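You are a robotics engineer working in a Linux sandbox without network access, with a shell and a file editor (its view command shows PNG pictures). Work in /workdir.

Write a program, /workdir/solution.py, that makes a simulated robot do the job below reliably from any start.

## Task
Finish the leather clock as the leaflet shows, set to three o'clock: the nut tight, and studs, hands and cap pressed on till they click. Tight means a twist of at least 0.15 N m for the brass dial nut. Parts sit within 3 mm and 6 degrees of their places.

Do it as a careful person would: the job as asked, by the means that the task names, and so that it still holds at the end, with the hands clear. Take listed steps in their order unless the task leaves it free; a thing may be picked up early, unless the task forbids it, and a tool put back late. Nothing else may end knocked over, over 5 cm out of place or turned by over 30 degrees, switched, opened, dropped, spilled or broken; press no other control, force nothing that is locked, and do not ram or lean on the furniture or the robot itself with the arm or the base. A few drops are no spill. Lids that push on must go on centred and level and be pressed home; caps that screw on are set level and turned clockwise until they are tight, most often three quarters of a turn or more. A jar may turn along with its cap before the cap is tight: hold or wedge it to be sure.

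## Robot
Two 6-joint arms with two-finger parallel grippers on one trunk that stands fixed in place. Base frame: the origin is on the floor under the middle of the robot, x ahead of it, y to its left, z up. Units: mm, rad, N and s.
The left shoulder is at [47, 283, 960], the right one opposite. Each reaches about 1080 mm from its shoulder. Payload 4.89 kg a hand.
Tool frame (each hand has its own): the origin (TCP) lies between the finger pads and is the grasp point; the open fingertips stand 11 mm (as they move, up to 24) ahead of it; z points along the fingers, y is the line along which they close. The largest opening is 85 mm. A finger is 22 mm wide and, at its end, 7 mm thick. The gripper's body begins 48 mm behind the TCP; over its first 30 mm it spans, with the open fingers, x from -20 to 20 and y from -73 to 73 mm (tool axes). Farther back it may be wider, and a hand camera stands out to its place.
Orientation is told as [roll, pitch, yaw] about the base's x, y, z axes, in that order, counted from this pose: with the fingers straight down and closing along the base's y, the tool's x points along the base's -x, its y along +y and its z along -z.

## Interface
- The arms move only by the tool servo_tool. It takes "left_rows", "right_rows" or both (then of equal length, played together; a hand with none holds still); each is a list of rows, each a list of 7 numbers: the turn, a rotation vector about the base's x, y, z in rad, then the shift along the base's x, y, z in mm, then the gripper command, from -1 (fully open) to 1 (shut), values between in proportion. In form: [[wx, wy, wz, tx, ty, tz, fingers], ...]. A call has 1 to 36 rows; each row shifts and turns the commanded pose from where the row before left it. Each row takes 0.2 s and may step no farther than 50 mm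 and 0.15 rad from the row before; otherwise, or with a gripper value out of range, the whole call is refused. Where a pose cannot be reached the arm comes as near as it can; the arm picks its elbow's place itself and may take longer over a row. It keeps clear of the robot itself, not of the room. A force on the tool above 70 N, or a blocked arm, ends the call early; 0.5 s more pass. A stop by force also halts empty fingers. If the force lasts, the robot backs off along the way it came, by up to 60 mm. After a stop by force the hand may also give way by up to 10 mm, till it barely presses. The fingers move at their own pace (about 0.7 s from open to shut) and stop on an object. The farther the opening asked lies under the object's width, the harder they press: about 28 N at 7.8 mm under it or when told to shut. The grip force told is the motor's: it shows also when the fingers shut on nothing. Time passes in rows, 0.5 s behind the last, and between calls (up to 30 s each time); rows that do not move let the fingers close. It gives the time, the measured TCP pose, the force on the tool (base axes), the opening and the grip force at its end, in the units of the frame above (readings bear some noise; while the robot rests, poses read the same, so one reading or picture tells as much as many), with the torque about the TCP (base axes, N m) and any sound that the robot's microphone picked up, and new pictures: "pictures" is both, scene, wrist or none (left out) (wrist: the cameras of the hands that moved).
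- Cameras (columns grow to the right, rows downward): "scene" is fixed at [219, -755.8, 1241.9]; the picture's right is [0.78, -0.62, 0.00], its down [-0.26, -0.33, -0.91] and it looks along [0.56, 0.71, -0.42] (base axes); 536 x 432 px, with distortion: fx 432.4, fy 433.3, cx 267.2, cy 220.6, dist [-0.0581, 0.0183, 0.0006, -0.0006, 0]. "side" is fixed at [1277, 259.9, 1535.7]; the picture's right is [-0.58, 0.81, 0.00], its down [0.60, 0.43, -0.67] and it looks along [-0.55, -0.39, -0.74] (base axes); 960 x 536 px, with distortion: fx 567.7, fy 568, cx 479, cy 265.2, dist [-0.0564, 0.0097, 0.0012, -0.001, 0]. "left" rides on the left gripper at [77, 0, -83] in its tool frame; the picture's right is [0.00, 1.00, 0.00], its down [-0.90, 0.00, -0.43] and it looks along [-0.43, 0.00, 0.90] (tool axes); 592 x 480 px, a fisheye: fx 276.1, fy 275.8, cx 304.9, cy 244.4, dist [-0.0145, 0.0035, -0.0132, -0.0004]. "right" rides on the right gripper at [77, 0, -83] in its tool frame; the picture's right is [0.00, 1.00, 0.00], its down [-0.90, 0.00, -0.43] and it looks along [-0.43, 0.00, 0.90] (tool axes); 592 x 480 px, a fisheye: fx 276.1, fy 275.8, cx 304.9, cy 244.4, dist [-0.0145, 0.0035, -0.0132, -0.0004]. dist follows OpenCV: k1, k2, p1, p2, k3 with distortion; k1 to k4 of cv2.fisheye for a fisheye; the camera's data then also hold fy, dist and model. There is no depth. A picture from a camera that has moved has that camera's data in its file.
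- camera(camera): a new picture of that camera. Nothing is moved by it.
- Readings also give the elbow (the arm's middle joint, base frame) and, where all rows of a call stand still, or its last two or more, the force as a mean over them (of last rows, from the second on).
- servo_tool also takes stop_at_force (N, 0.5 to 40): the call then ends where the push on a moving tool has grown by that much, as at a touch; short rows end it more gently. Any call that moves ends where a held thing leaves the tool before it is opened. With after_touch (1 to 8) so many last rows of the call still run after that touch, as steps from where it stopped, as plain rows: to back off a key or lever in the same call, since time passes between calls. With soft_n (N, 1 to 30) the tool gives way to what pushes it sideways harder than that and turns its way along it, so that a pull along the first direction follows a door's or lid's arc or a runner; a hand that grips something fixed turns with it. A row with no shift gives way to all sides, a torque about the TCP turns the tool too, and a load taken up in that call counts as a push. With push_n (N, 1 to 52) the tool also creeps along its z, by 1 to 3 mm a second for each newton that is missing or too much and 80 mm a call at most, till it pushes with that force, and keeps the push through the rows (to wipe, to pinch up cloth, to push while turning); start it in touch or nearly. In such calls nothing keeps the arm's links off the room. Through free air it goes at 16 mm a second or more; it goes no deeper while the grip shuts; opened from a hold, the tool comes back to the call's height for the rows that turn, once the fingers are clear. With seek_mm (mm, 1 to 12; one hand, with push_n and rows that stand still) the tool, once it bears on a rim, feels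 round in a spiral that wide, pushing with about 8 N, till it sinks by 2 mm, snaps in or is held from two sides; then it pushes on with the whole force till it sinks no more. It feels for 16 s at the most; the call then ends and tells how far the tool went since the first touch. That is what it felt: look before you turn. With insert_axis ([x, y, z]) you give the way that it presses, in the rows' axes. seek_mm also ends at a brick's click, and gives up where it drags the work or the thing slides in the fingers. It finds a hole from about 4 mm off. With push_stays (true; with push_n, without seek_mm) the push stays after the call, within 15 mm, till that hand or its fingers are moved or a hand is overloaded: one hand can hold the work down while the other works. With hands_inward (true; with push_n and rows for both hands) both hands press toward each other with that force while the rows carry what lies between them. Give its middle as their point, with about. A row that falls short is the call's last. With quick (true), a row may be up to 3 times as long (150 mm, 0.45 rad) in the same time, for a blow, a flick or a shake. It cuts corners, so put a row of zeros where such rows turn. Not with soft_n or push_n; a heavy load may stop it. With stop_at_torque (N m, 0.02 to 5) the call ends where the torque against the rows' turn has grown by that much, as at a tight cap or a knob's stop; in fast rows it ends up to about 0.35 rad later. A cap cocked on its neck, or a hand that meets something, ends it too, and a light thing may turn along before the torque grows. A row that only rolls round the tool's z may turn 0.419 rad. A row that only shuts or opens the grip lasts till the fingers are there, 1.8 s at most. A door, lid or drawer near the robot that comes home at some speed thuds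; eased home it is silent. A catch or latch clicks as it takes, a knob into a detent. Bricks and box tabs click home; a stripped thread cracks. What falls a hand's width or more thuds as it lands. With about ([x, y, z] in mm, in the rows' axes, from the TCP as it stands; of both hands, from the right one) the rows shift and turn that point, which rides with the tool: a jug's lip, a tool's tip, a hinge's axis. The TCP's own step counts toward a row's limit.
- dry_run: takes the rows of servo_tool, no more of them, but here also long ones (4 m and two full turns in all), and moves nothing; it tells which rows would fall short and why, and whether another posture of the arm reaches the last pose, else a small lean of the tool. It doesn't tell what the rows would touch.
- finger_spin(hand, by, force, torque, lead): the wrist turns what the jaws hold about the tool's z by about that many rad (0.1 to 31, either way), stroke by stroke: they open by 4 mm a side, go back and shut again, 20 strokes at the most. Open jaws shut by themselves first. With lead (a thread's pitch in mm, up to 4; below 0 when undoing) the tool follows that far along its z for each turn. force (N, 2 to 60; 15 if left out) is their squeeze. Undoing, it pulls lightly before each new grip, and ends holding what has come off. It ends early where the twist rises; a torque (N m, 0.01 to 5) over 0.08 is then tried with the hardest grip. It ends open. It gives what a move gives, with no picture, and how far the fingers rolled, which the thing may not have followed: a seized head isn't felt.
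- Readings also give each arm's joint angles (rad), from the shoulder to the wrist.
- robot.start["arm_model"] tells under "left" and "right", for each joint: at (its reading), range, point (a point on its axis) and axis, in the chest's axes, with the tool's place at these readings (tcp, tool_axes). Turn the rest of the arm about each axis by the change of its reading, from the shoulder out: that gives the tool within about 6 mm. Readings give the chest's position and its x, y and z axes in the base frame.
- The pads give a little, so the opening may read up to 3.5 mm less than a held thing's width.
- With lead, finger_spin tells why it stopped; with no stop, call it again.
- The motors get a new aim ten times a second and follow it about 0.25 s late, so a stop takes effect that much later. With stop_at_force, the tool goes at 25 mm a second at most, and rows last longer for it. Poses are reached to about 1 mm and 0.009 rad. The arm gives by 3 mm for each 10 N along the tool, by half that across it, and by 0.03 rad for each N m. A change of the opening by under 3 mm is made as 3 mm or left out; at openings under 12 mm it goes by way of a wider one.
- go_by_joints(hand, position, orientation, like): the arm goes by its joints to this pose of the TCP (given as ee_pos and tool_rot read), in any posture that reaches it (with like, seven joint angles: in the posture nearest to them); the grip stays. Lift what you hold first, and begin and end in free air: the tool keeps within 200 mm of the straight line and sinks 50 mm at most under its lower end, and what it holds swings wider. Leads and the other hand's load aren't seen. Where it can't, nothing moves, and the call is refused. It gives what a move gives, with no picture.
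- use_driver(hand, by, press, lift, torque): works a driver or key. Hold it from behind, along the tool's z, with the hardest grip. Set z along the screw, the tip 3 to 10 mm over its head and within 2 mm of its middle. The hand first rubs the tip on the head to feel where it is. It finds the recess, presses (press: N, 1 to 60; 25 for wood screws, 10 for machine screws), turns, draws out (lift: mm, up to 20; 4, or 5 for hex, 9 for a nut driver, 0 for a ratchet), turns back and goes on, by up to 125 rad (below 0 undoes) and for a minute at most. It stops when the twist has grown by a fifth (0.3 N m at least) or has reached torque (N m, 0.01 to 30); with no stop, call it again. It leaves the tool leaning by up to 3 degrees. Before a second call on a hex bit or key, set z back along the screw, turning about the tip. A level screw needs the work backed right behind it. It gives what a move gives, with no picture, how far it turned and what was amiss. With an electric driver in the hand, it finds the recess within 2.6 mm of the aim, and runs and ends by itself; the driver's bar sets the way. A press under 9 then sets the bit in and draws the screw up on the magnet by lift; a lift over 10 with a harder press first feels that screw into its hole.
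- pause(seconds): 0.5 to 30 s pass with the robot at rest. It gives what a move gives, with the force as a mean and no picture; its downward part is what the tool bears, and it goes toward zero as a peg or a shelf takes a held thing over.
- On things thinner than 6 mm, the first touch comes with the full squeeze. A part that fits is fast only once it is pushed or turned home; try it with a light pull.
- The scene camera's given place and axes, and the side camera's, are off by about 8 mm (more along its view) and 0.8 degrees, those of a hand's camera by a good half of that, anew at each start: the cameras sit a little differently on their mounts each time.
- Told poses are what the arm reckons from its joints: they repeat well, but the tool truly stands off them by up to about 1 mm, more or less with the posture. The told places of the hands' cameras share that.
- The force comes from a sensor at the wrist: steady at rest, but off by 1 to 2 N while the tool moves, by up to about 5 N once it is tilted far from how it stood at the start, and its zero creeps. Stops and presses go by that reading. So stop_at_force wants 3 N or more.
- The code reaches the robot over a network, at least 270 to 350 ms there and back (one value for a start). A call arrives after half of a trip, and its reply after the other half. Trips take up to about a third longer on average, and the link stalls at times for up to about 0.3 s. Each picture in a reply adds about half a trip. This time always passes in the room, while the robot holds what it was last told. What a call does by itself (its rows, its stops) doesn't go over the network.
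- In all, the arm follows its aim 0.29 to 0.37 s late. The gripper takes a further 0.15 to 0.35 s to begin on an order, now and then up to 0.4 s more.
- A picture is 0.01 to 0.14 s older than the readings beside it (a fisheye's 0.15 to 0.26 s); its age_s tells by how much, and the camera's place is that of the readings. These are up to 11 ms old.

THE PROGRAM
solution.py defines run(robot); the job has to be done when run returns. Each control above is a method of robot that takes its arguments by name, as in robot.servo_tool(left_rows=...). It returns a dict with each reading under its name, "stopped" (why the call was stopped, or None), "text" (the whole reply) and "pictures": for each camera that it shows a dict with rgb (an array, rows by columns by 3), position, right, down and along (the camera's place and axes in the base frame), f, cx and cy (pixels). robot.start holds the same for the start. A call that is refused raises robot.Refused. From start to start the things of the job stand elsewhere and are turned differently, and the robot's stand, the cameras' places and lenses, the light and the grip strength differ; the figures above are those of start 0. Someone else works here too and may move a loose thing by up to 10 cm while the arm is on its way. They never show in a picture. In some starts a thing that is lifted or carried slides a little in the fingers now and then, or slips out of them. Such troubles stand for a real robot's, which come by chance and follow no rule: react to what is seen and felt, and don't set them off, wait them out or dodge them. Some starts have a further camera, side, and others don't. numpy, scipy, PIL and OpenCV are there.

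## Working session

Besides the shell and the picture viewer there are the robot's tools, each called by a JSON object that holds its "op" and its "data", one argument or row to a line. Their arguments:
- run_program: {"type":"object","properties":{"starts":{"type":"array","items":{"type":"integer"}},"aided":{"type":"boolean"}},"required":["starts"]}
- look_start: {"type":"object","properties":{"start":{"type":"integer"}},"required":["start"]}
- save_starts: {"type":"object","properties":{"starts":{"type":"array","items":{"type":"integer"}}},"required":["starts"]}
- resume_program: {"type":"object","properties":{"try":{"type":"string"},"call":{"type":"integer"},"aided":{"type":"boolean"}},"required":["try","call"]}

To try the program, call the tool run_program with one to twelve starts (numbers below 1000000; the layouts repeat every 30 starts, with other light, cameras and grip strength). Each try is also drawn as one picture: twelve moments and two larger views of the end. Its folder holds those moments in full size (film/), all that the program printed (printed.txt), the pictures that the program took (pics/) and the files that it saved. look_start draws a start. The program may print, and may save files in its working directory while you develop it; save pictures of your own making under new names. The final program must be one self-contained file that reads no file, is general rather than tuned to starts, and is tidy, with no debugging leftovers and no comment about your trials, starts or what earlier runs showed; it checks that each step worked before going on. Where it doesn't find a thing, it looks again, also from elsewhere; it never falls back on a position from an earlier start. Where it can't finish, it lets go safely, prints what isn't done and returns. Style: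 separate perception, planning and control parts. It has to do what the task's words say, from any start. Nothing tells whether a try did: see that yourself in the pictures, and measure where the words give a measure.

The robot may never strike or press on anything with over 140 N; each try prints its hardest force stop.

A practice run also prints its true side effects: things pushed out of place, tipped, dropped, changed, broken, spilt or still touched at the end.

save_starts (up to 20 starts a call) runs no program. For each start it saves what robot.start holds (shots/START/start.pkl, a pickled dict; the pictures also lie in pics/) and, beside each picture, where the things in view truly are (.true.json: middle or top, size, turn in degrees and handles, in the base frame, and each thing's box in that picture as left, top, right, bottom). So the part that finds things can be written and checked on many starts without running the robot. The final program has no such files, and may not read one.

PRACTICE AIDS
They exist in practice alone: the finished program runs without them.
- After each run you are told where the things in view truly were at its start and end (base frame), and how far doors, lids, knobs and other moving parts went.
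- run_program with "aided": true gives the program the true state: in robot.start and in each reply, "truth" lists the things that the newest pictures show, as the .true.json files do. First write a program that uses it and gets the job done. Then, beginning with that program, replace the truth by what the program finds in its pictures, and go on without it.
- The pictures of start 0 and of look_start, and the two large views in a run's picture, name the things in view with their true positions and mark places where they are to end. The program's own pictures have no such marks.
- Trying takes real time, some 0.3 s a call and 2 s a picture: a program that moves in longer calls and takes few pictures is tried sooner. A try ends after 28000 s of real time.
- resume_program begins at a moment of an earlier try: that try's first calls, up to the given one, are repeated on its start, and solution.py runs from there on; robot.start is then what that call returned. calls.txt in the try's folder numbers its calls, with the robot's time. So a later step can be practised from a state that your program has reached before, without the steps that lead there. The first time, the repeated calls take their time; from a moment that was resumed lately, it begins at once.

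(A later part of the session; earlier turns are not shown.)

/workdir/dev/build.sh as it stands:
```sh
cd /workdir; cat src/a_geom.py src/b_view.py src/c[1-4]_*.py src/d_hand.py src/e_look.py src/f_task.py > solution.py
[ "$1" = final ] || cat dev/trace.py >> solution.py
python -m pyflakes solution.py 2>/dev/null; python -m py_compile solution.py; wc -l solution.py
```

```bash
cd /workdir; cat src/d_hand.py src/e_look.py
```

```text
# ====================================================== Control =======================================================

class Mishap(Exception):
    """Something went otherwise than planned; the work can go on after a fresh look."""


class Stuck(Exception):
    """The job can't be finished."""


class Hand:
    """One arm with its gripper and camera."""

    def __init__(self, robot, side):
        self.robot, self.side = robot, side
        self.reading = robot.start
        self.aim = self.told
        self.opening, self.load = 85.0, None
        self.offset = np.zeros(3)
        self.mount, self.tint = Pose(np.zeros(3), np.eye(3)), (0, 0)
        self.clicks, self.stopped = 0, None

    def read(self, name):
        return np.array(self.reading[f"{self.side}_{name}"], float)

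    @property
    def told(self):
        return Pose(self.read("ee_pos"), Rotation.from_euler("xyz", self.read("tool_rot")).as_matrix() @ DOWNWARD)

    @property
    def pose(self):
        """The tool's pose, in keeping with where its camera was last told to be."""
        return self.told.shifted(self.offset)

    @property
    def width(self):
        return float(self.read("width"))

    @property
    def force(self):
        return self.read("mean force" if f"{self.side}_mean force" in self.reading else "force")

    @property
    def points(self):
        """Points on the gripper and on what it holds, in tool axes."""
        held = [self.load.points] if self.load else []
        return np.vstack(gripper_points(round(max(self.width, self.opening))) + held)[::2]

    def note(self, reply):
        self.reading, self.stopped = reply, reply["stopped"]
        self.clicks += any(word in str(reply.get("heard")) for word in ("snap", "click"))

    def play(self, steps, **options):
        """Sends steps (turn and shift) in as few calls as can be."""
        fingers = float(np.clip(1 - 2 * self.opening / 85, -1, 1))
        rows = [[float(v) for v in step] + [fingers] for step in steps]
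        for first in range(0, len(rows), 36):
            self.note(self.robot.servo_tool(**{f"{self.side}_rows": rows[first:first + 36]}, **options))
            if self.stopped:
                self.aim = self.told
                break
        if self.load and self.opening == 0 and self.width < 4:
            raise Mishap(f"the {self.load.shape.name} has slipped out")

    def follow(self, poses, step=45.0, rest=0, **options):
        """Moves through poses; says whether it got to the end without a stop."""
        steps, before = [], self.force
        for pose in poses:
            pose = pose.shifted(-self.offset)
            move = np.r_[turn_between(self.aim.R, pose.R), pose.p - self.aim.p]
            count = int(max(1, np.ceil(np.linalg.norm(move[:3]) / 0.145), np.ceil(np.linalg.norm(move[3:]) / step)))
            steps += [move / count] * count
            self.aim = pose
        self.play(steps + [np.zeros(6)] * rest, **options)
        told = self.told
        if np.linalg.norm(told.p - self.aim.p) < 1.5:
            self.aim = Pose(self.aim.p + 0.4 * (told.p - self.aim.p),
                            turn(0.3 * turn_between(self.aim.R, told.R)) @ self.aim.R)
        elif not options or np.linalg.norm(self.force - before) < 2:
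            self.aim = told
        return not self.stopped

    def settle(self, pose, tolerance=0.4, tries=2):
        """Works off what the arm falls short of a pose."""
        for _ in range(tries):
            error = pose.p - self.pose.p
            if np.linalg.norm(error) < tolerance:
                break
            self.follow([Pose(self.aim.p + self.offset + error, pose.R)], rest=1)

    def rise(self, height, step=45.0):
        self.follow([self.pose.shifted(height * UP)], step)

    def grip(self, opening):
        self.opening = opening
        self.play([np.zeros(6)])

    def relax(self):
        """Asks for the opening that the fingers have; fingers that stand wider than asked would squeeze at a touch."""
        for _ in range(2):
            if self.opening > 0 and self.width > self.opening + 0.6:
                self.grip(self.width)

    def let_go(self, play=4.0):
        self.load = None
        self.grip(min(self.width + 2 * play + 1, 85))

    def spin(self, **options):
        self.load = None
        self.note(self.robot.finger_spin(hand=self.side, **options))
        self.aim, self.opening = self.told, self.width

    def look(self):
        view = View(self.robot.camera(camera=self.side)["pictures"][self.side], self.width, self.mount, self.tint)
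        self.offset = view.tool.p - self.told.p
        return view


class Arms:
    """Moves the two hands through free air, one at a time."""
    PARK = {"right": Pose([430, -520, 1010], DOWNWARD), "left": Pose([430, 520, 1010], DOWNWARD)}

    def __init__(self, robot):
        self.hands = {side: Hand(robot, side) for side in SIDES}
        self.parked, self.active, self.scene = set(), "right", None
        self.start_level = min(hand.pose.p[2] for hand in self.hands.values())
        self.keep_above(self.start_level - 90, 1100)

    @property
    def clicks(self):
        return sum(hand.clicks for hand in self.hands.values())

    def keep_above(self, level, wall):
        """Until the bench is known: a level ceiling, and a slope that begins at some distance."""
        heights = level + np.clip(1.75 * (Relief.XS - wall), 0, 170)
        self.transit = self.viewing = Space(Relief(np.repeat(heights[:, None], len(Relief.YS), 1)))

    def keep_off(self, scene):
        """Ways and viewpoints stay high enough to clear the dial even where it has been moved unseen."""
        self.scene, bench = scene, scene.bench
        things = np.maximum(scene.obstacles().grown(8).heights + 10, (bench.ground.heights > 0) * (bench.level + 46))
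        self.transit = Space(Relief(np.maximum(things, (bench.ground.heights > 0) * (bench.level + CEILING))))
        halo = Relief(things)
        halo.add_flat(scene.dial.centre + 105 * CIRCLE + (SHAFT_HEIGHT + 6) * UP)
        self.viewing = Space(halo)

    def park(self, side):
        if side not in self.parked:
            self.cross(self.hands[side], self.PARK[side], False)
            self.parked.add(side)

    def cross(self, hand, goal, guarded):
        if guarded and hand.load:
            self.carry(hand, goal)
        elif not hand.follow(route(hand.side, hand.pose, goal, self.transit, hand.points) + [goal] * (not guarded)):
            raise Mishap(f"the {hand.side} arm was stopped on its way")
        elif guarded and not hand.follow([goal], 5, 1, stop_at_force=10):
            raise Mishap(f"the {hand.side} hand met something")

    def carry(self, hand, goal):
        """Carries a part slowly and just above things, so that it would not fall far."""
        space = Space(Relief(np.maximum(self.scene.obstacles().grown(3).heights, self.scene.bench.level + 2) + 8))
        way = route(hand.side, hand.pose, goal, space, hand.points, low=True)
        if not hand.follow(way + [goal], 12, 1, stop_at_force=12):
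            raise Mishap(f"the {hand.side} hand was stopped as it carried it")

    def travel(self, side, goal, guarded=True):
        for other in set(SIDES) - {side}:
            self.park(other)
        self.parked.discard(side)
        self.active = side
        self.cross(self.hands[side], goal, guarded)

    def view(self, side, eyes, target, eye_costs=0.0, spin=None):
        """A picture of the target from the best of the eyes, or None if the hand can get to none."""
        hand = self.hands[side]
        pose = viewpoint(side, hand.pose, np.reshape(eyes, (-1, 3)), eye_costs, np.array(target), self.viewing, spin)
        if pose is None:
            return None
        hand.opening = hand.opening if hand.load else 85.0
        self.travel(side, pose, False)
        return hand.look()


# ================================================== Task: looking =====================================================

CLEAR_MERIT = {TURQUOISE: 100, PYRAMID: 140, ROUND: 44, ROSETTE: 700, NUT: 250, HOUR_HAND: 180,
               MINUTE_HAND: 200, CAP: 70}


def outward(side):
    return 1 if side == "left" else -1


class Lookout:
    """Takes the pictures that keep the scene up to date."""
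    # Viewpoints on the dial, as (ahead, aside, the wrist's spin).
    CALIBRATION = ((-130, 0, 0), (-40, 110, 0.3), (-60, -90, -1.3), (-60, 60, 1.3), (-20, -20, 2.6), (-100, 70, -2.4),
                   (-90, -50, 0.6))

    def __init__(self, arms):
        self.arms, self.scene, self.rng = arms, None, np.random.default_rng()
        self.mistakes = []

    def first_sight(self, side):
        for x, y in ((720, 60), (720, -80), (780, 200), (640, 30), (800, 0), (680, 300)):
            eyes = np.array([x, outward(side) * y, self.arms.start_level]) + np.array([[40], [70], [100], [140]]) * UP
            view = self.arms.view(side, eyes, eyes[0] + [40, 0, -300], np.arange(4), 0)
            ring = view and (find_hole_ring(view) or find_hole_ring(view, 0.3) or find_hole_ring(view, 0.18))
            if ring:
                return ring[0], [view]
        raise Stuck("the dial is nowhere to be seen")

    def calibrate(self, side):
        """Looks at the dial's holes from all round till they tell how the hand's camera sits."""
        for _ in range(3):
            centre, views = self.first_sight(side)
            self.arms.keep_above(centre[2] + SHAFT_HEIGHT + 15, centre[0] + 170)
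            for count, (ahead, aside, spin) in enumerate(self.CALIBRATION, 1):
                away = unit((centre - BASE * [1, -outward(side), 1]) * [1, 1, 0])
                eye = centre + ahead * away - aside * outward(side) * np.cross(UP, away) + 185 * UP
                view = self.arms.view(side, eye, centre, spin=spin)
                ring = view and find_hole_ring(view)
                if ring:
                    centre = np.r_[ring[0][:2], centre[2]]
                    views.append(view)
                found = calibrate(views) if count > 4 and len(views) > 5 else None
                if found:
                    return views, found[1]
        raise Stuck("the dial's holes can't be made out")

    def sweep(self, side, mat, rows, scatter=0.0):
        views = []
        for count, u in enumerate(rows):
            for v in np.array([25, 160, 295, 430])[::-1 if count % 2 else 1] * outward(side):
                spot = mat.apply([u, v, 0]) + scatter * self.rng.normal(size=3) * [1, 1, 0]
                eyes = spot + np.array([(0, 0, 230), (-25, 0, 230), (-50, 0, 230), (-50, 0, 270), (-90, 0, 270)])
                views.append(self.arms.view(side, eyes, spot, np.arange(5), 2.6))
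        return [view for view in views if view]

    def get_to_know(self):
        """Calibrates both cameras, then finds the mat, the dial and the parts."""
        seen = {side: self.calibrate(side) for side in SIDES}
        level = np.mean([centre[2] for _, centre in seen.values()])
        for side, (views, centre) in seen.items():
            hand = self.arms.hands[side]
            hand.mount, centre = calibrate(views, level) or calibrate(views)
            for view in views:
                view.set_mount(hand.mount)
            hand.tint = mat_tint(views[-2:], centre)
            for view in views:
                view.tint = hand.tint
        first = [view for views, _ in seen.values() for view in views]
        mat = find_mat(first, level - DIAL_HEIGHT) or Pose(centre - [175, 0, DIAL_HEIGHT], np.eye(3))
        self.arms.keep_above(level + SHAFT_HEIGHT + 15, mat.p[0] + MAT_DEPTH + 40)
        for scatter in (0, 20, 30):
            views = [view for side in SIDES[::-1] for view in self.sweep(side, mat, (70, 210, 345), scatter)]
            found = find_mat(views + first, mat.p[2])
            if found:
                break
        else:
            raise Stuck("the mat can't be made out")
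        bench = Bench(found, views)
        bench.clutter, bench.sheets = map_clutter(views, bench, [], 90)
        self.scene = Scene(bench, Dial(np.r_[centre[:2], level], 0))
        self.arms.keep_off(self.scene)
        self.find_dial()
        self.scene.loose = find_parts({shape: shape.count for shape in SHAPES}, views, self.scene)
        bench.clutter, bench.sheets = map_clutter(views, bench, self.scene.loose, 24)
        self.redraw()

    def redraw(self):
        self.scene.redraw()
        self.arms.keep_off(self.scene)

    def around(self, side, place, count, height=150.0, radius=70.0, earlier=()):
        """Pictures of a place from sides that differ from each other and from those of earlier ones."""
        patch, views = place + level_grid((-9, 0, 9), (-9, 0, 9), 0), []
        eyes = (place + radius * CIRCLE[::4, None] + (height + np.array([0, 25, 55]))[:, None] * UP).reshape(-1, 3)
        hidden = np.array([self.scene.screen.hides(patch, eye).mean() for eye in eyes])
        costs = 6 * hidden + (eyes[:, 2] - place[2] - height) / 30
        for _ in range(count):
            stale = sum(5 * ramp(np.linalg.norm((eyes - view.pose.p)[:, :2], axis=1), 1.7 * radius, 0.3 * radius)
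                        for view in [*earlier, *views])
            views += filter(None, [self.arms.view(side, eyes, place, costs + stale)])
        return views

    def find_dial(self):
        """Finds the dial anew, wherever it has got to and however it is turned."""
        dial, side, views = self.scene.dial, self.arms.active, []
        for count in range(12):
            new = self.around(side, dial.centre, 1, 215 + 70 * (count % 4 == 3), 70, views)
            centre = find_face(new[0], dial.centre, 150) if new else None
            if centre is None:
                continue
            views = views + new if np.linalg.norm(centre - dial.centre) < 5 else []
            dial.centre = centre
            noon = find_noon(views, dial, self.scene.bench) if views else None
            if noon is not None:
                dial.noon = noon
                dial.noon = true_noon(views, dial)
                return self.redraw()
        raise Stuck("the dial is nowhere to be seen")

    def check_dial(self, hand):
        """The hand's picture if it shows the dial about where it was; otherwise the dial is looked for, and None."""
        dial, view = self.scene.dial, hand.look()
        centre = find_face(view, dial.centre, 12)
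        if centre is None or np.linalg.norm(centre - dial.centre) > 3.5:
            self.find_dial()
            return None
        dial.centre = centre
        dial.noon = true_noon([view], dial)
        self.scene.redraw()
        return view

    @property
    def known(self):
        return self.scene.loose + self.scene.dial.parts + self.mistakes

    def disbelieve(self, part):
        self.scene.loose.remove(part)
        self.mistakes.append(part)

    def search_near(self, shape, place):
        views = self.around(self.arms.active, np.r_[place[:2], self.scene.bench.level], 4, 210, 90)
        for part in find_parts({shape: 1}, views, self.scene, self.known, 200, place):
            if part.merit > CLEAR_MERIT[shape] / 2:
                part.sure = False
                self.scene.loose.append(part)

    def search(self, shape, thoroughness):
        """Looks over the whole bench for the parts that are missing."""
        scene = self.scene
        self.mistakes = self.mistakes if thoroughness % 3 < 2 else []
        self.find_dial()
        views = [view for side in SIDES for view in self.sweep(side, scene.bench.pose, (30, 190, 345), 20)]
        present = [part.shape for part in scene.loose + scene.dial.parts]
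        wanted = {kind: max(kind.count - present.count(kind), kind is shape) for kind in SHAPES}
        scene.loose += find_parts(wanted, views, scene, self.known, 100 + 50 * thoroughness)

    def refit(self, part, views, leeway=9.0):
        """A new fit near a part's old place; a clock hand is also tried end for end."""
        shape, scene = part.shape, self.scene
        place = np.r_[part.middle[:2], max(part.points[:, 2].min(), scene.bench.table) + 8]
        fits = [Fitter(shape, place, views, scene, scene.others(part), leeway).fit(expected=part)]
        if shape.blade:
            fits.append(Fitter(shape, other_end(part, scene), views, scene, scene.others(part), leeway).fit())
        return max(fits, key=lambda fit: fit.score)

    def believable(self, fit):
        """Whether a fit is good enough: the mat asks least of it, places where other things may look alike most."""
        scene, on_dial = self.scene, self.scene.dial.carries(fit)
        on_mat = not on_dial and scene.bench.beyond_mat(fit.middle) < 8
        in_the_open = not on_dial and not scene.beside_clutter(fit) and fit.middle[0] > scene.bench.table_edge - 4
        return fit.fill >= 0.2 and fit.merit >= CLEAR_MERIT[fit.shape] * (0.15 if on_mat else 0.4 if in_the_open else 1)

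    def inspect(self, side, part):
        """Measures a part's pose, and its neighbours', from close by; None if it isn't there."""
        views = self.around(side, part.middle, 3)
        fit = self.refit(part, views) if views else None
        if fit is None or not self.believable(fit):
            return None
        part.pose, part.fill, part.sure = fit.pose, fit.fill, True
        for other in self.scene.loose:
            if other is not part and np.linalg.norm(other.points - part.middle, axis=1).min() < 40:
                fit = self.refit(other, views, 4.0)
                if fit.fill > 0.5 and not overlap(fit, part):
                    other.pose = fit.pose
        return views

    def shows_in(self, seat):
        home = self.scene.dial.pose @ seat.pose
        part = Part(seat.shape, home)
        return bool(self.inspect(self.arms.active, part)) and stands_at(part, home)

    def pointing(self, seat):
        """By how much a part on the shaft is turned from where it should point."""
        dial = self.scene.dial
        for _ in range(4):
            views = self.around(self.arms.active, dial.centre, 2, 185, 50)
            centres = [find_face(view, dial.centre, 12) for view in views]
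            if views and all(centre is not None and np.linalg.norm(centre - dial.centre) < 3 for centre in centres):
                dial.noon = true_noon(views, dial)
                return turn_error(seat.shape, dial.pose @ seat.pose, views, self.scene)
            self.find_dial()
        raise Mishap("the dial can't be made out")

    def last_look(self, hand, part, views):
        """How far from its reckoned place a part shows to a hand that is about to take it."""
        view, others, middle = hand.look(), self.scene.others(part), part.middle
        fitters = [Fitter(part.shape, middle, some, self.scene, others, 3.0) for some in ([view], views + [view])]
        alone, jointly = (fitter.refine(middle, part.pose.R, (0.9, 0.9, 0, 0, 0, 0), 7) for fitter in fitters)
        unmoved = fitters[0].scores(middle[None], part.pose.R[None])[0][0]
        shift, plain = np.linalg.norm(alone.middle - middle), ramp(alone.fill / part.fill, 0.3, 0.5)
        gone = not plain and not self.scene.screen.hides(middle, view.pose.p) and looks_bare(view, part)
        if gone or alone.fill > 0.8 * part.fill and shift > 2.5 and unmoved < 0.6 * alone.score:
            raise Mishap(f"the {part.shape.name} is no longer where it was")
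        return jointly.middle + 0.6 * plain * ramp(shift, 2.4, 1.2) * (alone.middle - jointly.middle) - middle
```

```bash
cd /workdir; rm -rf src_bak_034; cp -r src src_bak_034; python dev/wrap.py; sh dev/build.sh final && python dev/unused.py; grep -n -i "truth\|open(\|pickle\|print(" solution.py; grep -n "#" solution.py | head -80; awk 'length>120' solution.py | wc -l
```

```text
2433 solution.py
once ['__matmul__', 'run', '__getitem__']
attr never read set()
2095:                print(f"{seat.name}: {mishap}; trying again")
2429:        print(f"Giving up: {trouble}. Not done: {', '.join(seat.name for seat in maker.to_do)}.")
2431:        print("The clock is finished and set to three o'clock.")
17:# ================================================ Geometry and robot ==================================================
146:# ================================================ Perception: pictures ================================================
313:# =============================================== Perception: the bench ================================================
315:# Blocks are (near, far, right, left, top): on the bench from the middle of the mat's front edge, the tab from the dial.
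489:# =============================================== Perception: the parts ================================================
936:# ========================================= Perception: the dial and the scene =========================================
1099:# ====================================================== Planning ======================================================
1648:# ====================================================== Control =======================================================
1832:# ================================================== Task: looking =====================================================
1844:    # Viewpoints on the dial, as (ahead, aside, the wrist's spin).
2049:# ================================================= Task: assembling ===================================================
0
```

```bash
cd /workdir; cat src/a_geom.py src/b_view.py src/c1_bench.py
```

```text
"""Finishes the leather clock as its leaflet shows, set to three o'clock.

Perception reads the hands' cameras into a scene, planning chooses grips and routes in that scene, control moves the
arms, and the task part strings them together and checks each step. Units: mm, rad, N; poses are in the base frame.
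"""
from functools import cached_property, lru_cache

import cv2
import numpy as np
from numpy.lib.stride_tricks import sliding_window_view
from scipy.ndimage import map_coordinates, maximum_filter1d
from scipy.optimize import least_squares, linear_sum_assignment, minimize
from scipy.sparse import csr_matrix
from scipy.spatial.transform import Rotation


# ================================================ Geometry and robot ==================================================

UP = np.array([0.0, 0.0, 1.0])
DOWNWARD = np.diag([-1.0, 1.0, -1.0])
MIRROR = np.diag([1.0, -1.0, 1.0])
SIDES = ("right", "left")


def unit(v):
    v = np.asarray(v, float)
    return v / np.maximum(np.linalg.norm(v, axis=-1, keepdims=True), 1e-9)


def turn(vector):
    return Rotation.from_rotvec(vector).as_matrix()


def turn_between(first, second):
    return Rotation.from_matrix(second @ np.swapaxes(first, -1, -2)).as_rotvec()


def about(axis, angle):
    i, j = (axis + 1) % 3, (axis + 2) % 3
    R = np.zeros(np.shape(angle) + (3, 3))
    R[..., axis, axis], R[..., i, i], R[..., j, j] = 1, np.cos(angle), np.cos(angle)
    R[..., j, i], R[..., i, j] = np.sin(angle), -np.sin(angle)
    return R


def heading(angle):
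    angle = np.asarray(angle, float)
    return np.stack([np.cos(angle), np.sin(angle), np.zeros_like(angle)], -1)


def bearing(v):
    return np.arctan2(v[..., 1], v[..., 0])


def wrap(angle, period=2 * np.pi):
    return (angle + period / 2) % period - period / 2


def ramp(value, zero, one):
    return np.clip((value - zero) / (one - zero), 0, 1)


def frame(z, x):
    """Axes with the given z and an x as near to the given one as can be."""
    z = unit(z)
    x = unit(x - z * np.sum(z * x, -1, keepdims=True))
    return np.stack(np.broadcast_arrays(x, np.cross(z, x), z), -1)


CIRCLE = heading(np.arange(48) * np.pi / 24)


class Pose:
    def __init__(self, p, R):
        self.p, self.R = np.array(p, float), np.array(R, float)

    def __matmul__(self, other):
        return Pose(self.p + self.R @ other.p, self.R @ other.R)

    def inverse(self):
        return Pose(-self.R.T @ self.p, self.R.T)

    def apply(self, points):
        return np.asarray(points) @ self.R.T + self.p

    def shifted(self, offset):
        return Pose(self.p + offset, self.R)


BASE = np.array([60.0, -420.0, 960.0])
UPPER_ARM, FOREARM, SIDE_STEP, WRIST_LINK, HAND_LENGTH = 425.0, 392.0, 134.0, 100.0, 242.0
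JOINT_LOW = np.array([-2.96, -1.65, 0.035, -1.15, -2.96, -3.05])
JOINT_HIGH = np.array([2.96, 1.95, 2.86, 4.76, 2.96, 3.05])
CAMERA_MOUNT = Pose([76.9, 0.0, -83.3], np.array([[0, 1, 0], [-0.9028, 0, -0.43], [-0.43, 0, 0.9028]]).T)


def fingertip(width):
    """How far the fingertips stand ahead of the TCP at this opening."""
    return np.sqrt(57.5 ** 2 - (37 - (85.4 - width) / 2) ** 2) - 33


def joints_for(side, p, R):
    """Joint angles for tool poses, and how far (rad) the nearest joint stays from its limit."""
    if side == "left":
        p, R = p @ MIRROR, MIRROR @ R @ MIRROR
    wrist = p - HAND_LENGTH * R[..., :, 2] - BASE
    out = np.maximum(np.hypot(wrist[..., 0], wrist[..., 1]), SIDE_STEP + 1)
    swing = bearing(wrist) - np.arcsin(SIDE_STEP / out)
    M = about(2, -swing) @ R @ DOWNWARD
    pitch = np.arctan2(M[..., 0, 2], M[..., 2, 2])
    r = np.sqrt(out ** 2 - SIDE_STEP ** 2) - WRIST_LINK * np.cos(pitch)
    h = wrist[..., 2] + WRIST_LINK * np.sin(pitch)
    stretch = (r * r + h * h - UPPER_ARM ** 2 - FOREARM ** 2) / (2 * UPPER_ARM * FOREARM)
    elbow = np.arccos(np.clip(stretch, -1, 1))
    shoulder = np.arctan2(r, h) - np.arctan2(FOREARM * np.sin(elbow), UPPER_ARM + FOREARM * np.cos(elbow))
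    q = np.stack([swing, shoulder, elbow, shoulder + elbow - pitch, np.pi / 2 + np.arcsin(np.clip(M[..., 1, 2], -1, 1)),
                  np.arctan2(-M[..., 1, 0], M[..., 1, 1])], -1)
    room = np.minimum(q - JOINT_LOW, JOINT_HIGH - q).min(-1)
    return q, np.minimum(room, 1.2 - np.abs(q[..., 4] - np.pi / 2)) - np.maximum(stretch - 1, 0)


def tool_axes_for(side, q):
    pitch = q[..., 1] + q[..., 2] - q[..., 3]
    R = about(2, q[..., 0]) @ about(1, pitch) @ about(0, np.pi / 2 - q[..., 4]) @ about(2, -q[..., 5]) @ DOWNWARD
    return MIRROR @ R @ MIRROR if side == "left" else R


def gripper_pieces(width):
    """Convex pieces (corner points in tool axes) that enclose the gripper at this opening."""
    tip, half = fingertip(width), width / 2
    outlines = (
        [(11, half, tip), (11, half + 7, tip), (11, half + 7, tip - 38), (11, half, tip - 38)],
        [(11, half + 7, tip - 3), (11, half + 13.5, tip - 7), (11, half + 15, tip - 30), (11, half + 7, tip - 38)],
        [(14, half + 14, tip - 26), (14, half + 32, tip - 42), (14, half + 32, tip - 57), (20, half, tip - 57),
         (20, half, tip - 36)],
        [(20, half + 32, tip - 50), (20, 75, -52), (20, 75, -92), (20, 0, -92), (20, 0, -48), (20, half, tip - 50)])
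    pieces = [np.array([(face * x, finger * y, z) for x, y, z in outline for face in (-1, 1)])
              for finger in (-1, 1) for outline in outlines]
    ring = 39 * heading(np.arange(12) * np.pi / 6)
    pieces.append(np.vstack([ring + [0, 0, -62], ring + [0, 0, -200]]))
    for xs, zs in (((30, 102), (-117, -77)), ((-57, -30), (-122, -77))):
        pieces.append(np.array([(x, y, z) for x in xs for y in (-20, 20) for z in zs]))
    return pieces


# ================================================ Perception: pictures ================================================

class View:
    """A hand camera's picture with the pose it was taken from."""

    def __init__(self, picture, width, mount, tint=(0, 0)):
        self.tint, self.pixels, self.readings = tint, np.asarray(picture["rgb"], np.uint8), {}
        self.focal = np.array([picture["f"], picture["fy"]])
        self.centre = np.array([picture["cx"], picture["cy"]])
        self.dist = np.array(picture["dist"], float)
        self.told = Pose(picture["position"], np.array([picture["right"], picture["down"], picture["along"]]).T)
        self.width = width
        self.set_mount(mount)

    @property
    def rgb(self):
        return self.pixels.astype(np.float32)

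    def reading(self, key, read):
        """An image of values from 0 to 1 that is worked out once and kept in little room."""
        if key not in self.readings:
            self.readings[key] = np.round(255 * read(self)).astype(np.uint8)
        return self.readings[key] * np.float32(1 / 255)

    def set_mount(self, mount):
        self.pose = self.told @ mount
        self.tool = self.told @ CAMERA_MOUNT.inverse()
        rows, cols = np.indices(self.pixels.shape[:2])
        self.clear = (np.hypot(cols - self.centre[0], rows - self.centre[1]) < 280).astype(np.uint8)
        for piece in gripper_pieces(self.width)[:8]:
            edges = piece[:, None, None] + np.linspace(0, 1, 5)[:, None] * (piece[None, :, None] - piece[:, None, None])
            outline = cv2.convexHull(self.project(self.tool.apply(edges.reshape(-1, 3))).astype(np.float32))
            cv2.fillConvexPoly(self.clear, np.round(outline).astype(np.int32), 0)
        self.clear[410:] = 0
        self.clear = cv2.erode(self.clear, np.ones((7, 7), np.uint8), borderValue=0)

    def bent(self, angle):
        a = angle * angle
        return angle * (1 + a * (self.dist[0] + a * (self.dist[1] + a * (self.dist[2] + a * self.dist[3]))))

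    def project(self, points, pose=None):
        pose = pose or self.pose
        c = (points - pose.p) @ pose.R
        off_axis = np.hypot(c[..., 0], c[..., 1]) + 1e-9
        angle = np.arctan2(off_axis, c[..., 2])
        radius = self.bent(np.minimum(angle, 1.3)) + np.maximum(angle - 1.3, 0)
        return c[..., :2] * (radius / off_axis)[..., None] * self.focal + self.centre

    def covered_by(self, corners):
        """The pixels inside a flat outline."""
        steps = np.linspace(0, 1, 40, endpoint=False)[:, None]
        outline = np.vstack([a + steps * (b - a) for a, b in zip(corners, np.roll(corners, -1, 0))])
        outline = np.round(self.project(outline)).astype(np.int32)
        return cv2.fillPoly(np.zeros(self.clear.shape, np.uint8), [outline], 1)

    def on_level(self, pixels, height):
        """Where the rays through these pixels meet a level plane."""
        m = (pixels - self.centre) / self.focal
        radius = np.linalg.norm(m, axis=-1, keepdims=True) + 1e-9
        angle = radius
        for _ in range(6):
            angle = angle - (self.bent(angle) - radius)
        rays = np.concatenate([m / radius * np.sin(angle), np.cos(angle)], -1) @ self.pose.R.T
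        return self.pose.p + rays * ((height - self.pose.p[2]) / np.minimum(rays[..., 2], -1e-3))[..., None]

    def sample(self, points, image=None):
        """Colours at a grid of points, and which of them the gripper does not hide."""
        uv = self.project(points).astype(np.float32)
        u, v = uv[..., 0].copy(), uv[..., 1].copy()
        return (cv2.remap(self.rgb if image is None else image, u, v, cv2.INTER_LINEAR),
                cv2.remap(self.clear, u, v, cv2.INTER_NEAREST) > 0)


def level_grid(xs, ys, height):
    return np.stack(np.broadcast_arrays(np.asarray(xs)[:, None], np.asarray(ys)[None, :], height), -1).astype(float)


def disc(radius):
    return cv2.getStructuringElement(cv2.MORPH_ELLIPSE, (2 * int(radius) + 1,) * 2)


def blur(image, sigma):
    return cv2.GaussianBlur(np.asarray(image, np.float32), (0, 0), sigma)


def dark_spots(view, contrast=0.5):
    """Pixel positions of small dark spots on bright orange ground."""
    red = view.rgb[..., 0]
    ground = cv2.morphologyEx(blur(view.rgb, 0.8), cv2.MORPH_CLOSE, disc(9))
    depth = 1 - red / np.maximum(ground[..., 0], 1)
    spots = (depth > contrast) & (ground[..., 0] > 60) & (ground[..., 0] > 1.3 * ground[..., 2]) & (view.clear > 0)
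    count, labels, stats, _ = cv2.connectedComponentsWithStats(spots.astype(np.uint8))
    found = []
    for i in range(1, count):
        x, y, w, h, area = stats[i]
        if 3 <= area < 250 and area > 0.55 * w * h and max(w, h) < 3 * min(w, h):
            box = np.s_[y - 1:y + h + 1, x - 1:x + w + 1]
            spot = cv2.dilate((labels[box] == i).astype(np.uint8), np.ones((3, 3)))
            weight = spot * np.clip(depth[box] - 0.4 * contrast, 0, 0.55)
            rows, cols = np.indices(weight.shape)
            found.append([x - 1 + np.average(cols, weights=weight), y - 1 + np.average(rows, weights=weight)])
    return np.array(found).reshape(-1, 2)


DIAL_RADIUS, HOLE_CIRCLE, DIAL_HEIGHT = 115.0, 86.0, 30.0
HOUR = np.pi / 6


def hole_places(centre, angle):
    """The twelve holes, clockwise from twelve o'clock."""
    return centre + HOLE_CIRCLE * heading(angle - np.arange(12) * HOUR)


def find_hole_ring(view, contrast=0.5):
    """Centre and turn of the dial's ring of holes in one picture, its height from the ring's size."""
    level = view.pose.p[2] - 300
    spots = view.on_level(dark_spots(view, contrast), level) @ [1, 1j, 0]
    first, second = np.nonzero(~np.eye(len(spots), dtype=bool))
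    if len(first) < 12:
        return None
    step = np.exp(2j * HOUR)
    centres = (spots[second] - step * spots[first]) / (1 - step)
    arms = spots[first] - centres
    rings = centres[:, None] + arms[:, None] * np.exp(1j * HOUR * np.arange(12))
    misses = np.abs(rings[:, :, None] - spots).min(2) / np.abs(arms)[:, None]
    votes = np.clip(1 - (misses / 0.08) ** 2, 0, 1).sum(1) * (np.abs(arms) > 40) * (np.abs(arms) < 220)
    best = votes.argmax()
    if votes[best] < 6:
        return None
    seen = np.array([centres[best].real, centres[best].imag, level])
    return view.pose.p + (seen - view.pose.p) * HOLE_CIRCLE / abs(arms[best]), np.angle(arms[best])


def calibrate(views, height=None):
    """The camera's true seat on its hand and the dial's height, from several looks at the dial's holes."""
    pairs, rings = [], []
    for view in views:
        ring = find_hole_ring(view)
        if ring is None:
            continue
        same = [i for i, other in enumerate(rings)
                if np.linalg.norm((ring[0] - other[0])[:2]) < 15 and abs(wrap(ring[1] - other[1], HOUR)) < 0.04]
        if not same:
            rings.append(ring)
        which = same[-1] if same else len(rings) - 1
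        spots = dark_spots(view)
        places = hole_places(ring[0], rings[which][1] + wrap(ring[1] - rings[which][1], HOUR))
        gaps = np.linalg.norm(view.project(places)[:, None] - spots, axis=2)
        seen = gaps.min(1) < 12
        pairs.append((view, which, seen, spots[gaps.argmin(1)][seen]))
    if len(pairs) - len(rings) < 3:
        return None

    def misfit(x):
        mount = Pose(x[:3], turn(x[3:6] / 300))
        holes = [hole_places([a, b, height or x[6]], angle / 100) for a, b, angle in x[7:].reshape(-1, 3)]
        return np.concatenate([(view.project(holes[which][seen], view.told @ mount) - spots).ravel()
                               for view, which, seen, spots in pairs] + [x[:6] * 0.02])

    first = np.r_[np.zeros(6), rings[0][0][2], np.ravel([[*centre[:2], 100 * angle] for centre, angle in rings])]
    fit = least_squares(misfit, first, loss="soft_l1", f_scale=0.5)
    ends = np.cumsum([2 * seen.sum() for _, _, seen, _ in pairs])
    if max(np.median(np.abs(part)) for part in np.split(fit.fun, ends)[:-1]) > 0.8:
        return None
    return Pose(fit.x[:3], turn(fit.x[3:6] / 300)), np.r_[fit.x[-3:-1], height or fit.x[6]]


# =============================================== Perception: the bench ================================================

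# Blocks are (near, far, right, left, top): on the bench from the middle of the mat's front edge, the tab from the dial.
MAT_DEPTH, MAT_HALF, MAT_THICKNESS = 350.0, 370.0, 8.5
MAT = (0, 342.5, -MAT_HALF, MAT_HALF, 0)
RAIL = (342.5, MAT_DEPTH, -MAT_HALF, MAT_HALF, 26)
BOARDS = ((180, 285.5, 160, 310, 12.5), (180, 285.5, -310, -160, 12.5))
BOARD_HOLES = level_grid((205, 260), (-285, -235, -185, 185, 235, 285), 4).reshape(-1, 3)
LABEL = (8, 35.5, -75, 75, 0)
TAB = (105, 137, -12, 12, 10 - DIAL_HEIGHT)
SHAFT_HEIGHT, NUT_PITCH = 40.0, 1.0
WOOD_WARMTH = 0.58
SILVER, BLACK, BRASS, RED, TEAL = range(5)


def corners_of(block):
    near, far, right, left, top = block
    return np.array([(near, right, top), (far, right, top), (far, left, top), (near, left, top)], float)


class Relief:
    """Heights over the work area, one cell a millimetre."""
    XS, YS = np.arange(300.0, 1250), np.arange(-800.0, 800)
    CORNER = np.array([XS[0], YS[0]])

    def __init__(self, heights):
        self.heights = np.array(heights, np.float32)

    def cells(self, points):
        return (np.clip(points[..., 0] - (self.XS[0] - 0.5), 0, len(self.XS) - 1).astype(np.int32),
                np.clip(points[..., 1] - (self.YS[0] - 0.5), 0, len(self.YS) - 1).astype(np.int32))

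    def at(self, points):
        return self.heights[self.cells(points)]

    def add_flat(self, corners):
        inside = cv2.fillConvexPoly(np.zeros(self.heights.shape, np.uint8),
                                    np.round(8 * (corners[:, :2] - self.CORNER)[:, ::-1]).astype(np.int32), 1, shift=3)
        np.maximum(self.heights, inside * np.float32(corners[0, 2]), out=self.heights)

    def add_points(self, points):
        for offset in level_grid((-0.5, 0.5), (-0.5, 0.5), 0).reshape(-1, 3):
            np.maximum.at(self.heights, self.cells(points + offset), points[:, 2].astype(np.float32))

    def grown(self, margin):
        return Relief((cv2.dilate if margin > 0 else cv2.erode)(self.heights, disc(abs(margin))))

    def hides(self, points, eye):
        """Which points of a level grid are hidden from the eye, or seen against the floor."""
        slant = ((eye - points) / (eye[2] - points[..., 2:])).astype(np.float32)
        hidden = self.at(points - 10 * slant) < points[..., 2] - 100
        for rise in (1, 5, 10, 15, 20, 26, 33):
            hidden |= self.at(points + rise * slant) > points[..., 2] + rise
        return hidden


def chroma(rgb):
    """How warm and how pink a colour is, whatever its brightness."""
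    red, green, blue = np.moveaxis(np.log(rgb + 8), -1, 0)
    return np.stack([red - blue, red + blue - 2 * green], -1)


def surroundings(image, low, high):
    """The median of each pixel's wide neighbourhood, held between two values."""
    return low + cv2.medianBlur((255 * ramp(image, low, high)).astype(np.uint8), 61) * np.float32((high - low) / 255)


def mat_tint(views, dial_centre):
    """The chroma that one camera gives to the mat around the dial."""
    ring = dial_centre - DIAL_HEIGHT * UP + np.arange(125, 160, 3)[:, None, None] * heading(np.arange(0, 6.28, 0.05))
    colours = np.concatenate([rgb[seen] for rgb, seen in (view.sample(ring) for view in views)])
    tints = chroma(colours[colours.max(1) <= max(245, np.percentile(colours.max(1), 15))])
    return np.median(tints[tints[:, 0] < np.percentile(tints[:, 0], 20) + 0.15], 0).astype(np.float32)


def mean_over(views, images, grid, steepest=0.6, relief=None):
    """What the views agree on over a level grid, and how much they saw of each cell."""
    total, weight = 0.0, 1e-3
    for view, image in zip(views, images):
        values, seen = view.sample(grid, image)
        share = seen * ramp(unit(view.pose.p - grid)[..., 2], steepest, 1)
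        if relief:
            share *= ~relief.hides(grid, view.pose.p)
        total, weight = total + np.atleast_3d(values) * share[..., None], weight + share
    return (total / weight[..., None]).astype(np.float32), weight


def find_mat(views, level):
    """The pose of the middle of the mat's front edge, or None."""
    xs, ys = np.arange(450.0, 1150, 2), np.arange(-750.0, 750, 2)
    green = (ramp(chroma(view.rgb)[..., 0] - view.tint[0], WOOD_WARMTH, 0) for view in views)
    green = mean_over(views, green, level_grid(xs, ys, level))[0][..., 0]
    solid = cv2.morphologyEx((green > 0.6).astype(np.uint8), cv2.MORPH_OPEN, disc(2))
    _, labels, stats, _ = cv2.connectedComponentsWithStats(solid)
    if len(stats) < 2:
        return None
    middle, _, angle = cv2.minAreaRect(np.argwhere(labels == 1 + stats[1:, 4].argmax()).astype(np.float32))
    t = np.linspace(-1, 1, 100)
    rims = [np.c_[np.r_[0 * t - out, 170 + 160 * t, 170 + 160 * t],
                  np.r_[360 * t, 0 * t + MAT_HALF + out, 0 * t - MAT_HALF - out], np.zeros(300)] for out in (3, -3)]

    def contrast(x, image):
        cells = (Pose([x[0], x[1], 0], about(2, x[2] / 300)).apply(rims)[..., :2] - [xs[0], ys[0]]) / 2
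        outside, inside = map_coordinates(image, np.moveaxis(cells, -1, 0), order=1).mean(1)
        return outside - inside

    angle = wrap(np.radians(angle), np.pi / 2)
    x = np.r_[[xs[0], ys[0]] + 2 * np.array(middle) - MAT[1] / 2 * heading(angle)[:2], 300 * angle]
    for sigma in (6, 2, 0.8):
        fit = minimize(contrast, x, (blur(green, sigma),), "Nelder-Mead",
                       options={"initial_simplex": x + 2 * sigma * np.eye(4, 3), "xatol": 0.05})
        x = fit.x
    return Pose([x[0], x[1], level], about(2, x[2] / 300)) if fit.fun < -0.45 else None


class Bench:
    """The table and the mat with its rail and boards: all that stays where it is."""

    def __init__(self, pose, views):
        self.pose, self.level, self.table = pose, pose.p[2], pose.p[2] - MAT_THICKNESS
        xs = pose.p[0] + np.arange(-160.0, -8)
        grid = level_grid(xs, pose.p[1] + np.arange(-400.0, 400, 4), self.table)
        light, weight = mean_over(views, (np.log(view.rgb[..., 0] + 8) for view in views), grid)
        rise = (light[4:] - light[:-4])[..., 0] * (np.minimum(weight[4:], weight[:-4]) > 0.05)
        self.table_edge = xs[2 + np.median(rise, 1).argmax()]
        self.ground = Relief(np.repeat((self.table * (Relief.XS >= self.table_edge))[:, None], len(Relief.YS), 1))
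        for block in (MAT, RAIL) + BOARDS:
            self.ground.add_flat(pose.apply(corners_of(block)))
        self.clutter = self.sheets = np.zeros_like(self.ground.heights)

    def beyond_mat(self, points):
        """How far points lie outside the mat."""
        local = self.pose.inverse().apply(points)
        beyond = np.abs(local[..., :2] - [MAT_DEPTH / 2, 0]) - [MAT_DEPTH / 2, MAT_HALF]
        return np.linalg.norm(np.maximum(beyond, 0), axis=-1)

    def covers(self, view, block, margin):
        inside = view.covered_by(self.pose.apply(corners_of(block)))
        return (cv2.dilate if margin > 0 else cv2.erode)(inside, disc(abs(margin))) > 0

    def materials(self, view):
        """For each pixel, how much it looks like each of the parts' materials and unlike the bench."""
        return view.reading("bench", self.read_materials)

    def dimmed(self, view, light, label):
        """How much darker than its paper the label is, leaving out the thin strokes of its print."""
        scale = view.focal[0] / (view.pose.p[2] - self.level)
        solid = cv2.morphologyEx(light, cv2.MORPH_CLOSE, disc(1.4 * scale))
        paper = cv2.dilate(cv2.morphologyEx(solid * label, cv2.MORPH_OPEN, disc(2.5 * scale)), disc(11 * scale))
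        return 0.8 * ramp(solid / (paper + 1), 0.8, 0.64)

    def read_materials(self, view):
        rgb = blur(view.rgb, 0.7)
        warm, pink = np.moveaxis(chroma(rgb) - view.tint, -1, 0)
        shade = (rgb[..., 0] + 4) / (surroundings(rgb[..., 0], 0, 255) + 4)
        on_mat = self.covers(view, MAT, 4) & ~self.covers(view, BOARDS[0], -3) & ~self.covers(view, BOARDS[1], -3)
        grey = ramp(warm, surroundings(np.where(on_mat, 1, warm), 0.3, WOOD_WARMTH) - 0.06, 0.1)
        neutral = np.where(on_mat, np.minimum(ramp(pink - surroundings(pink, 0, 0.1), 0.005, 0.11), 1.5 * grey), grey)
        label = self.covers(view, LABEL, 2) & (view.clear > 0)
        if label.any():
            paper = np.median(warm[label & (rgb[..., 2] >= 0.75 * np.percentile(rgb[label, 2], 98))])
            dimmed = self.dimmed(view, rgb[..., 1], label & (warm < paper + 0.3))
            unlike_paper = np.maximum(ramp(warm, paper - 0.02, paper - 0.13), dimmed)
            neutral[label] = (unlike_paper * ramp(pink, 0, 0.08))[label]
        neutral *= ramp(pink, 0.4, 0.28) * ramp(pink, -0.2, -0.05)
        colourless = ramp(warm, 0.55, 0.35) * ramp(pink, -0.2, 0.03)
        dark = ramp(shade, 0.8, 0.45) * np.maximum(colourless, ramp(shade, 0.5, 0.3))
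        glint = ramp(rgb.min(-1), 190, 222) * ramp(shade, 1.02, 1.1) * ~label
        return np.dstack([
            neutral * ramp(shade, 0.4, 0.65),
            np.maximum(dark, 0.6 * neutral),
            np.maximum(ramp(pink, -0.04, -0.24) * ramp(warm, 0.1, 0.35), 0.8 * glint),
            ramp(pink, 0.2, 0.5) * ramp(warm, 0.1, 0.3),
            ramp(warm, -0.1, -0.5) * ramp(pink, 0, -0.2)])
```

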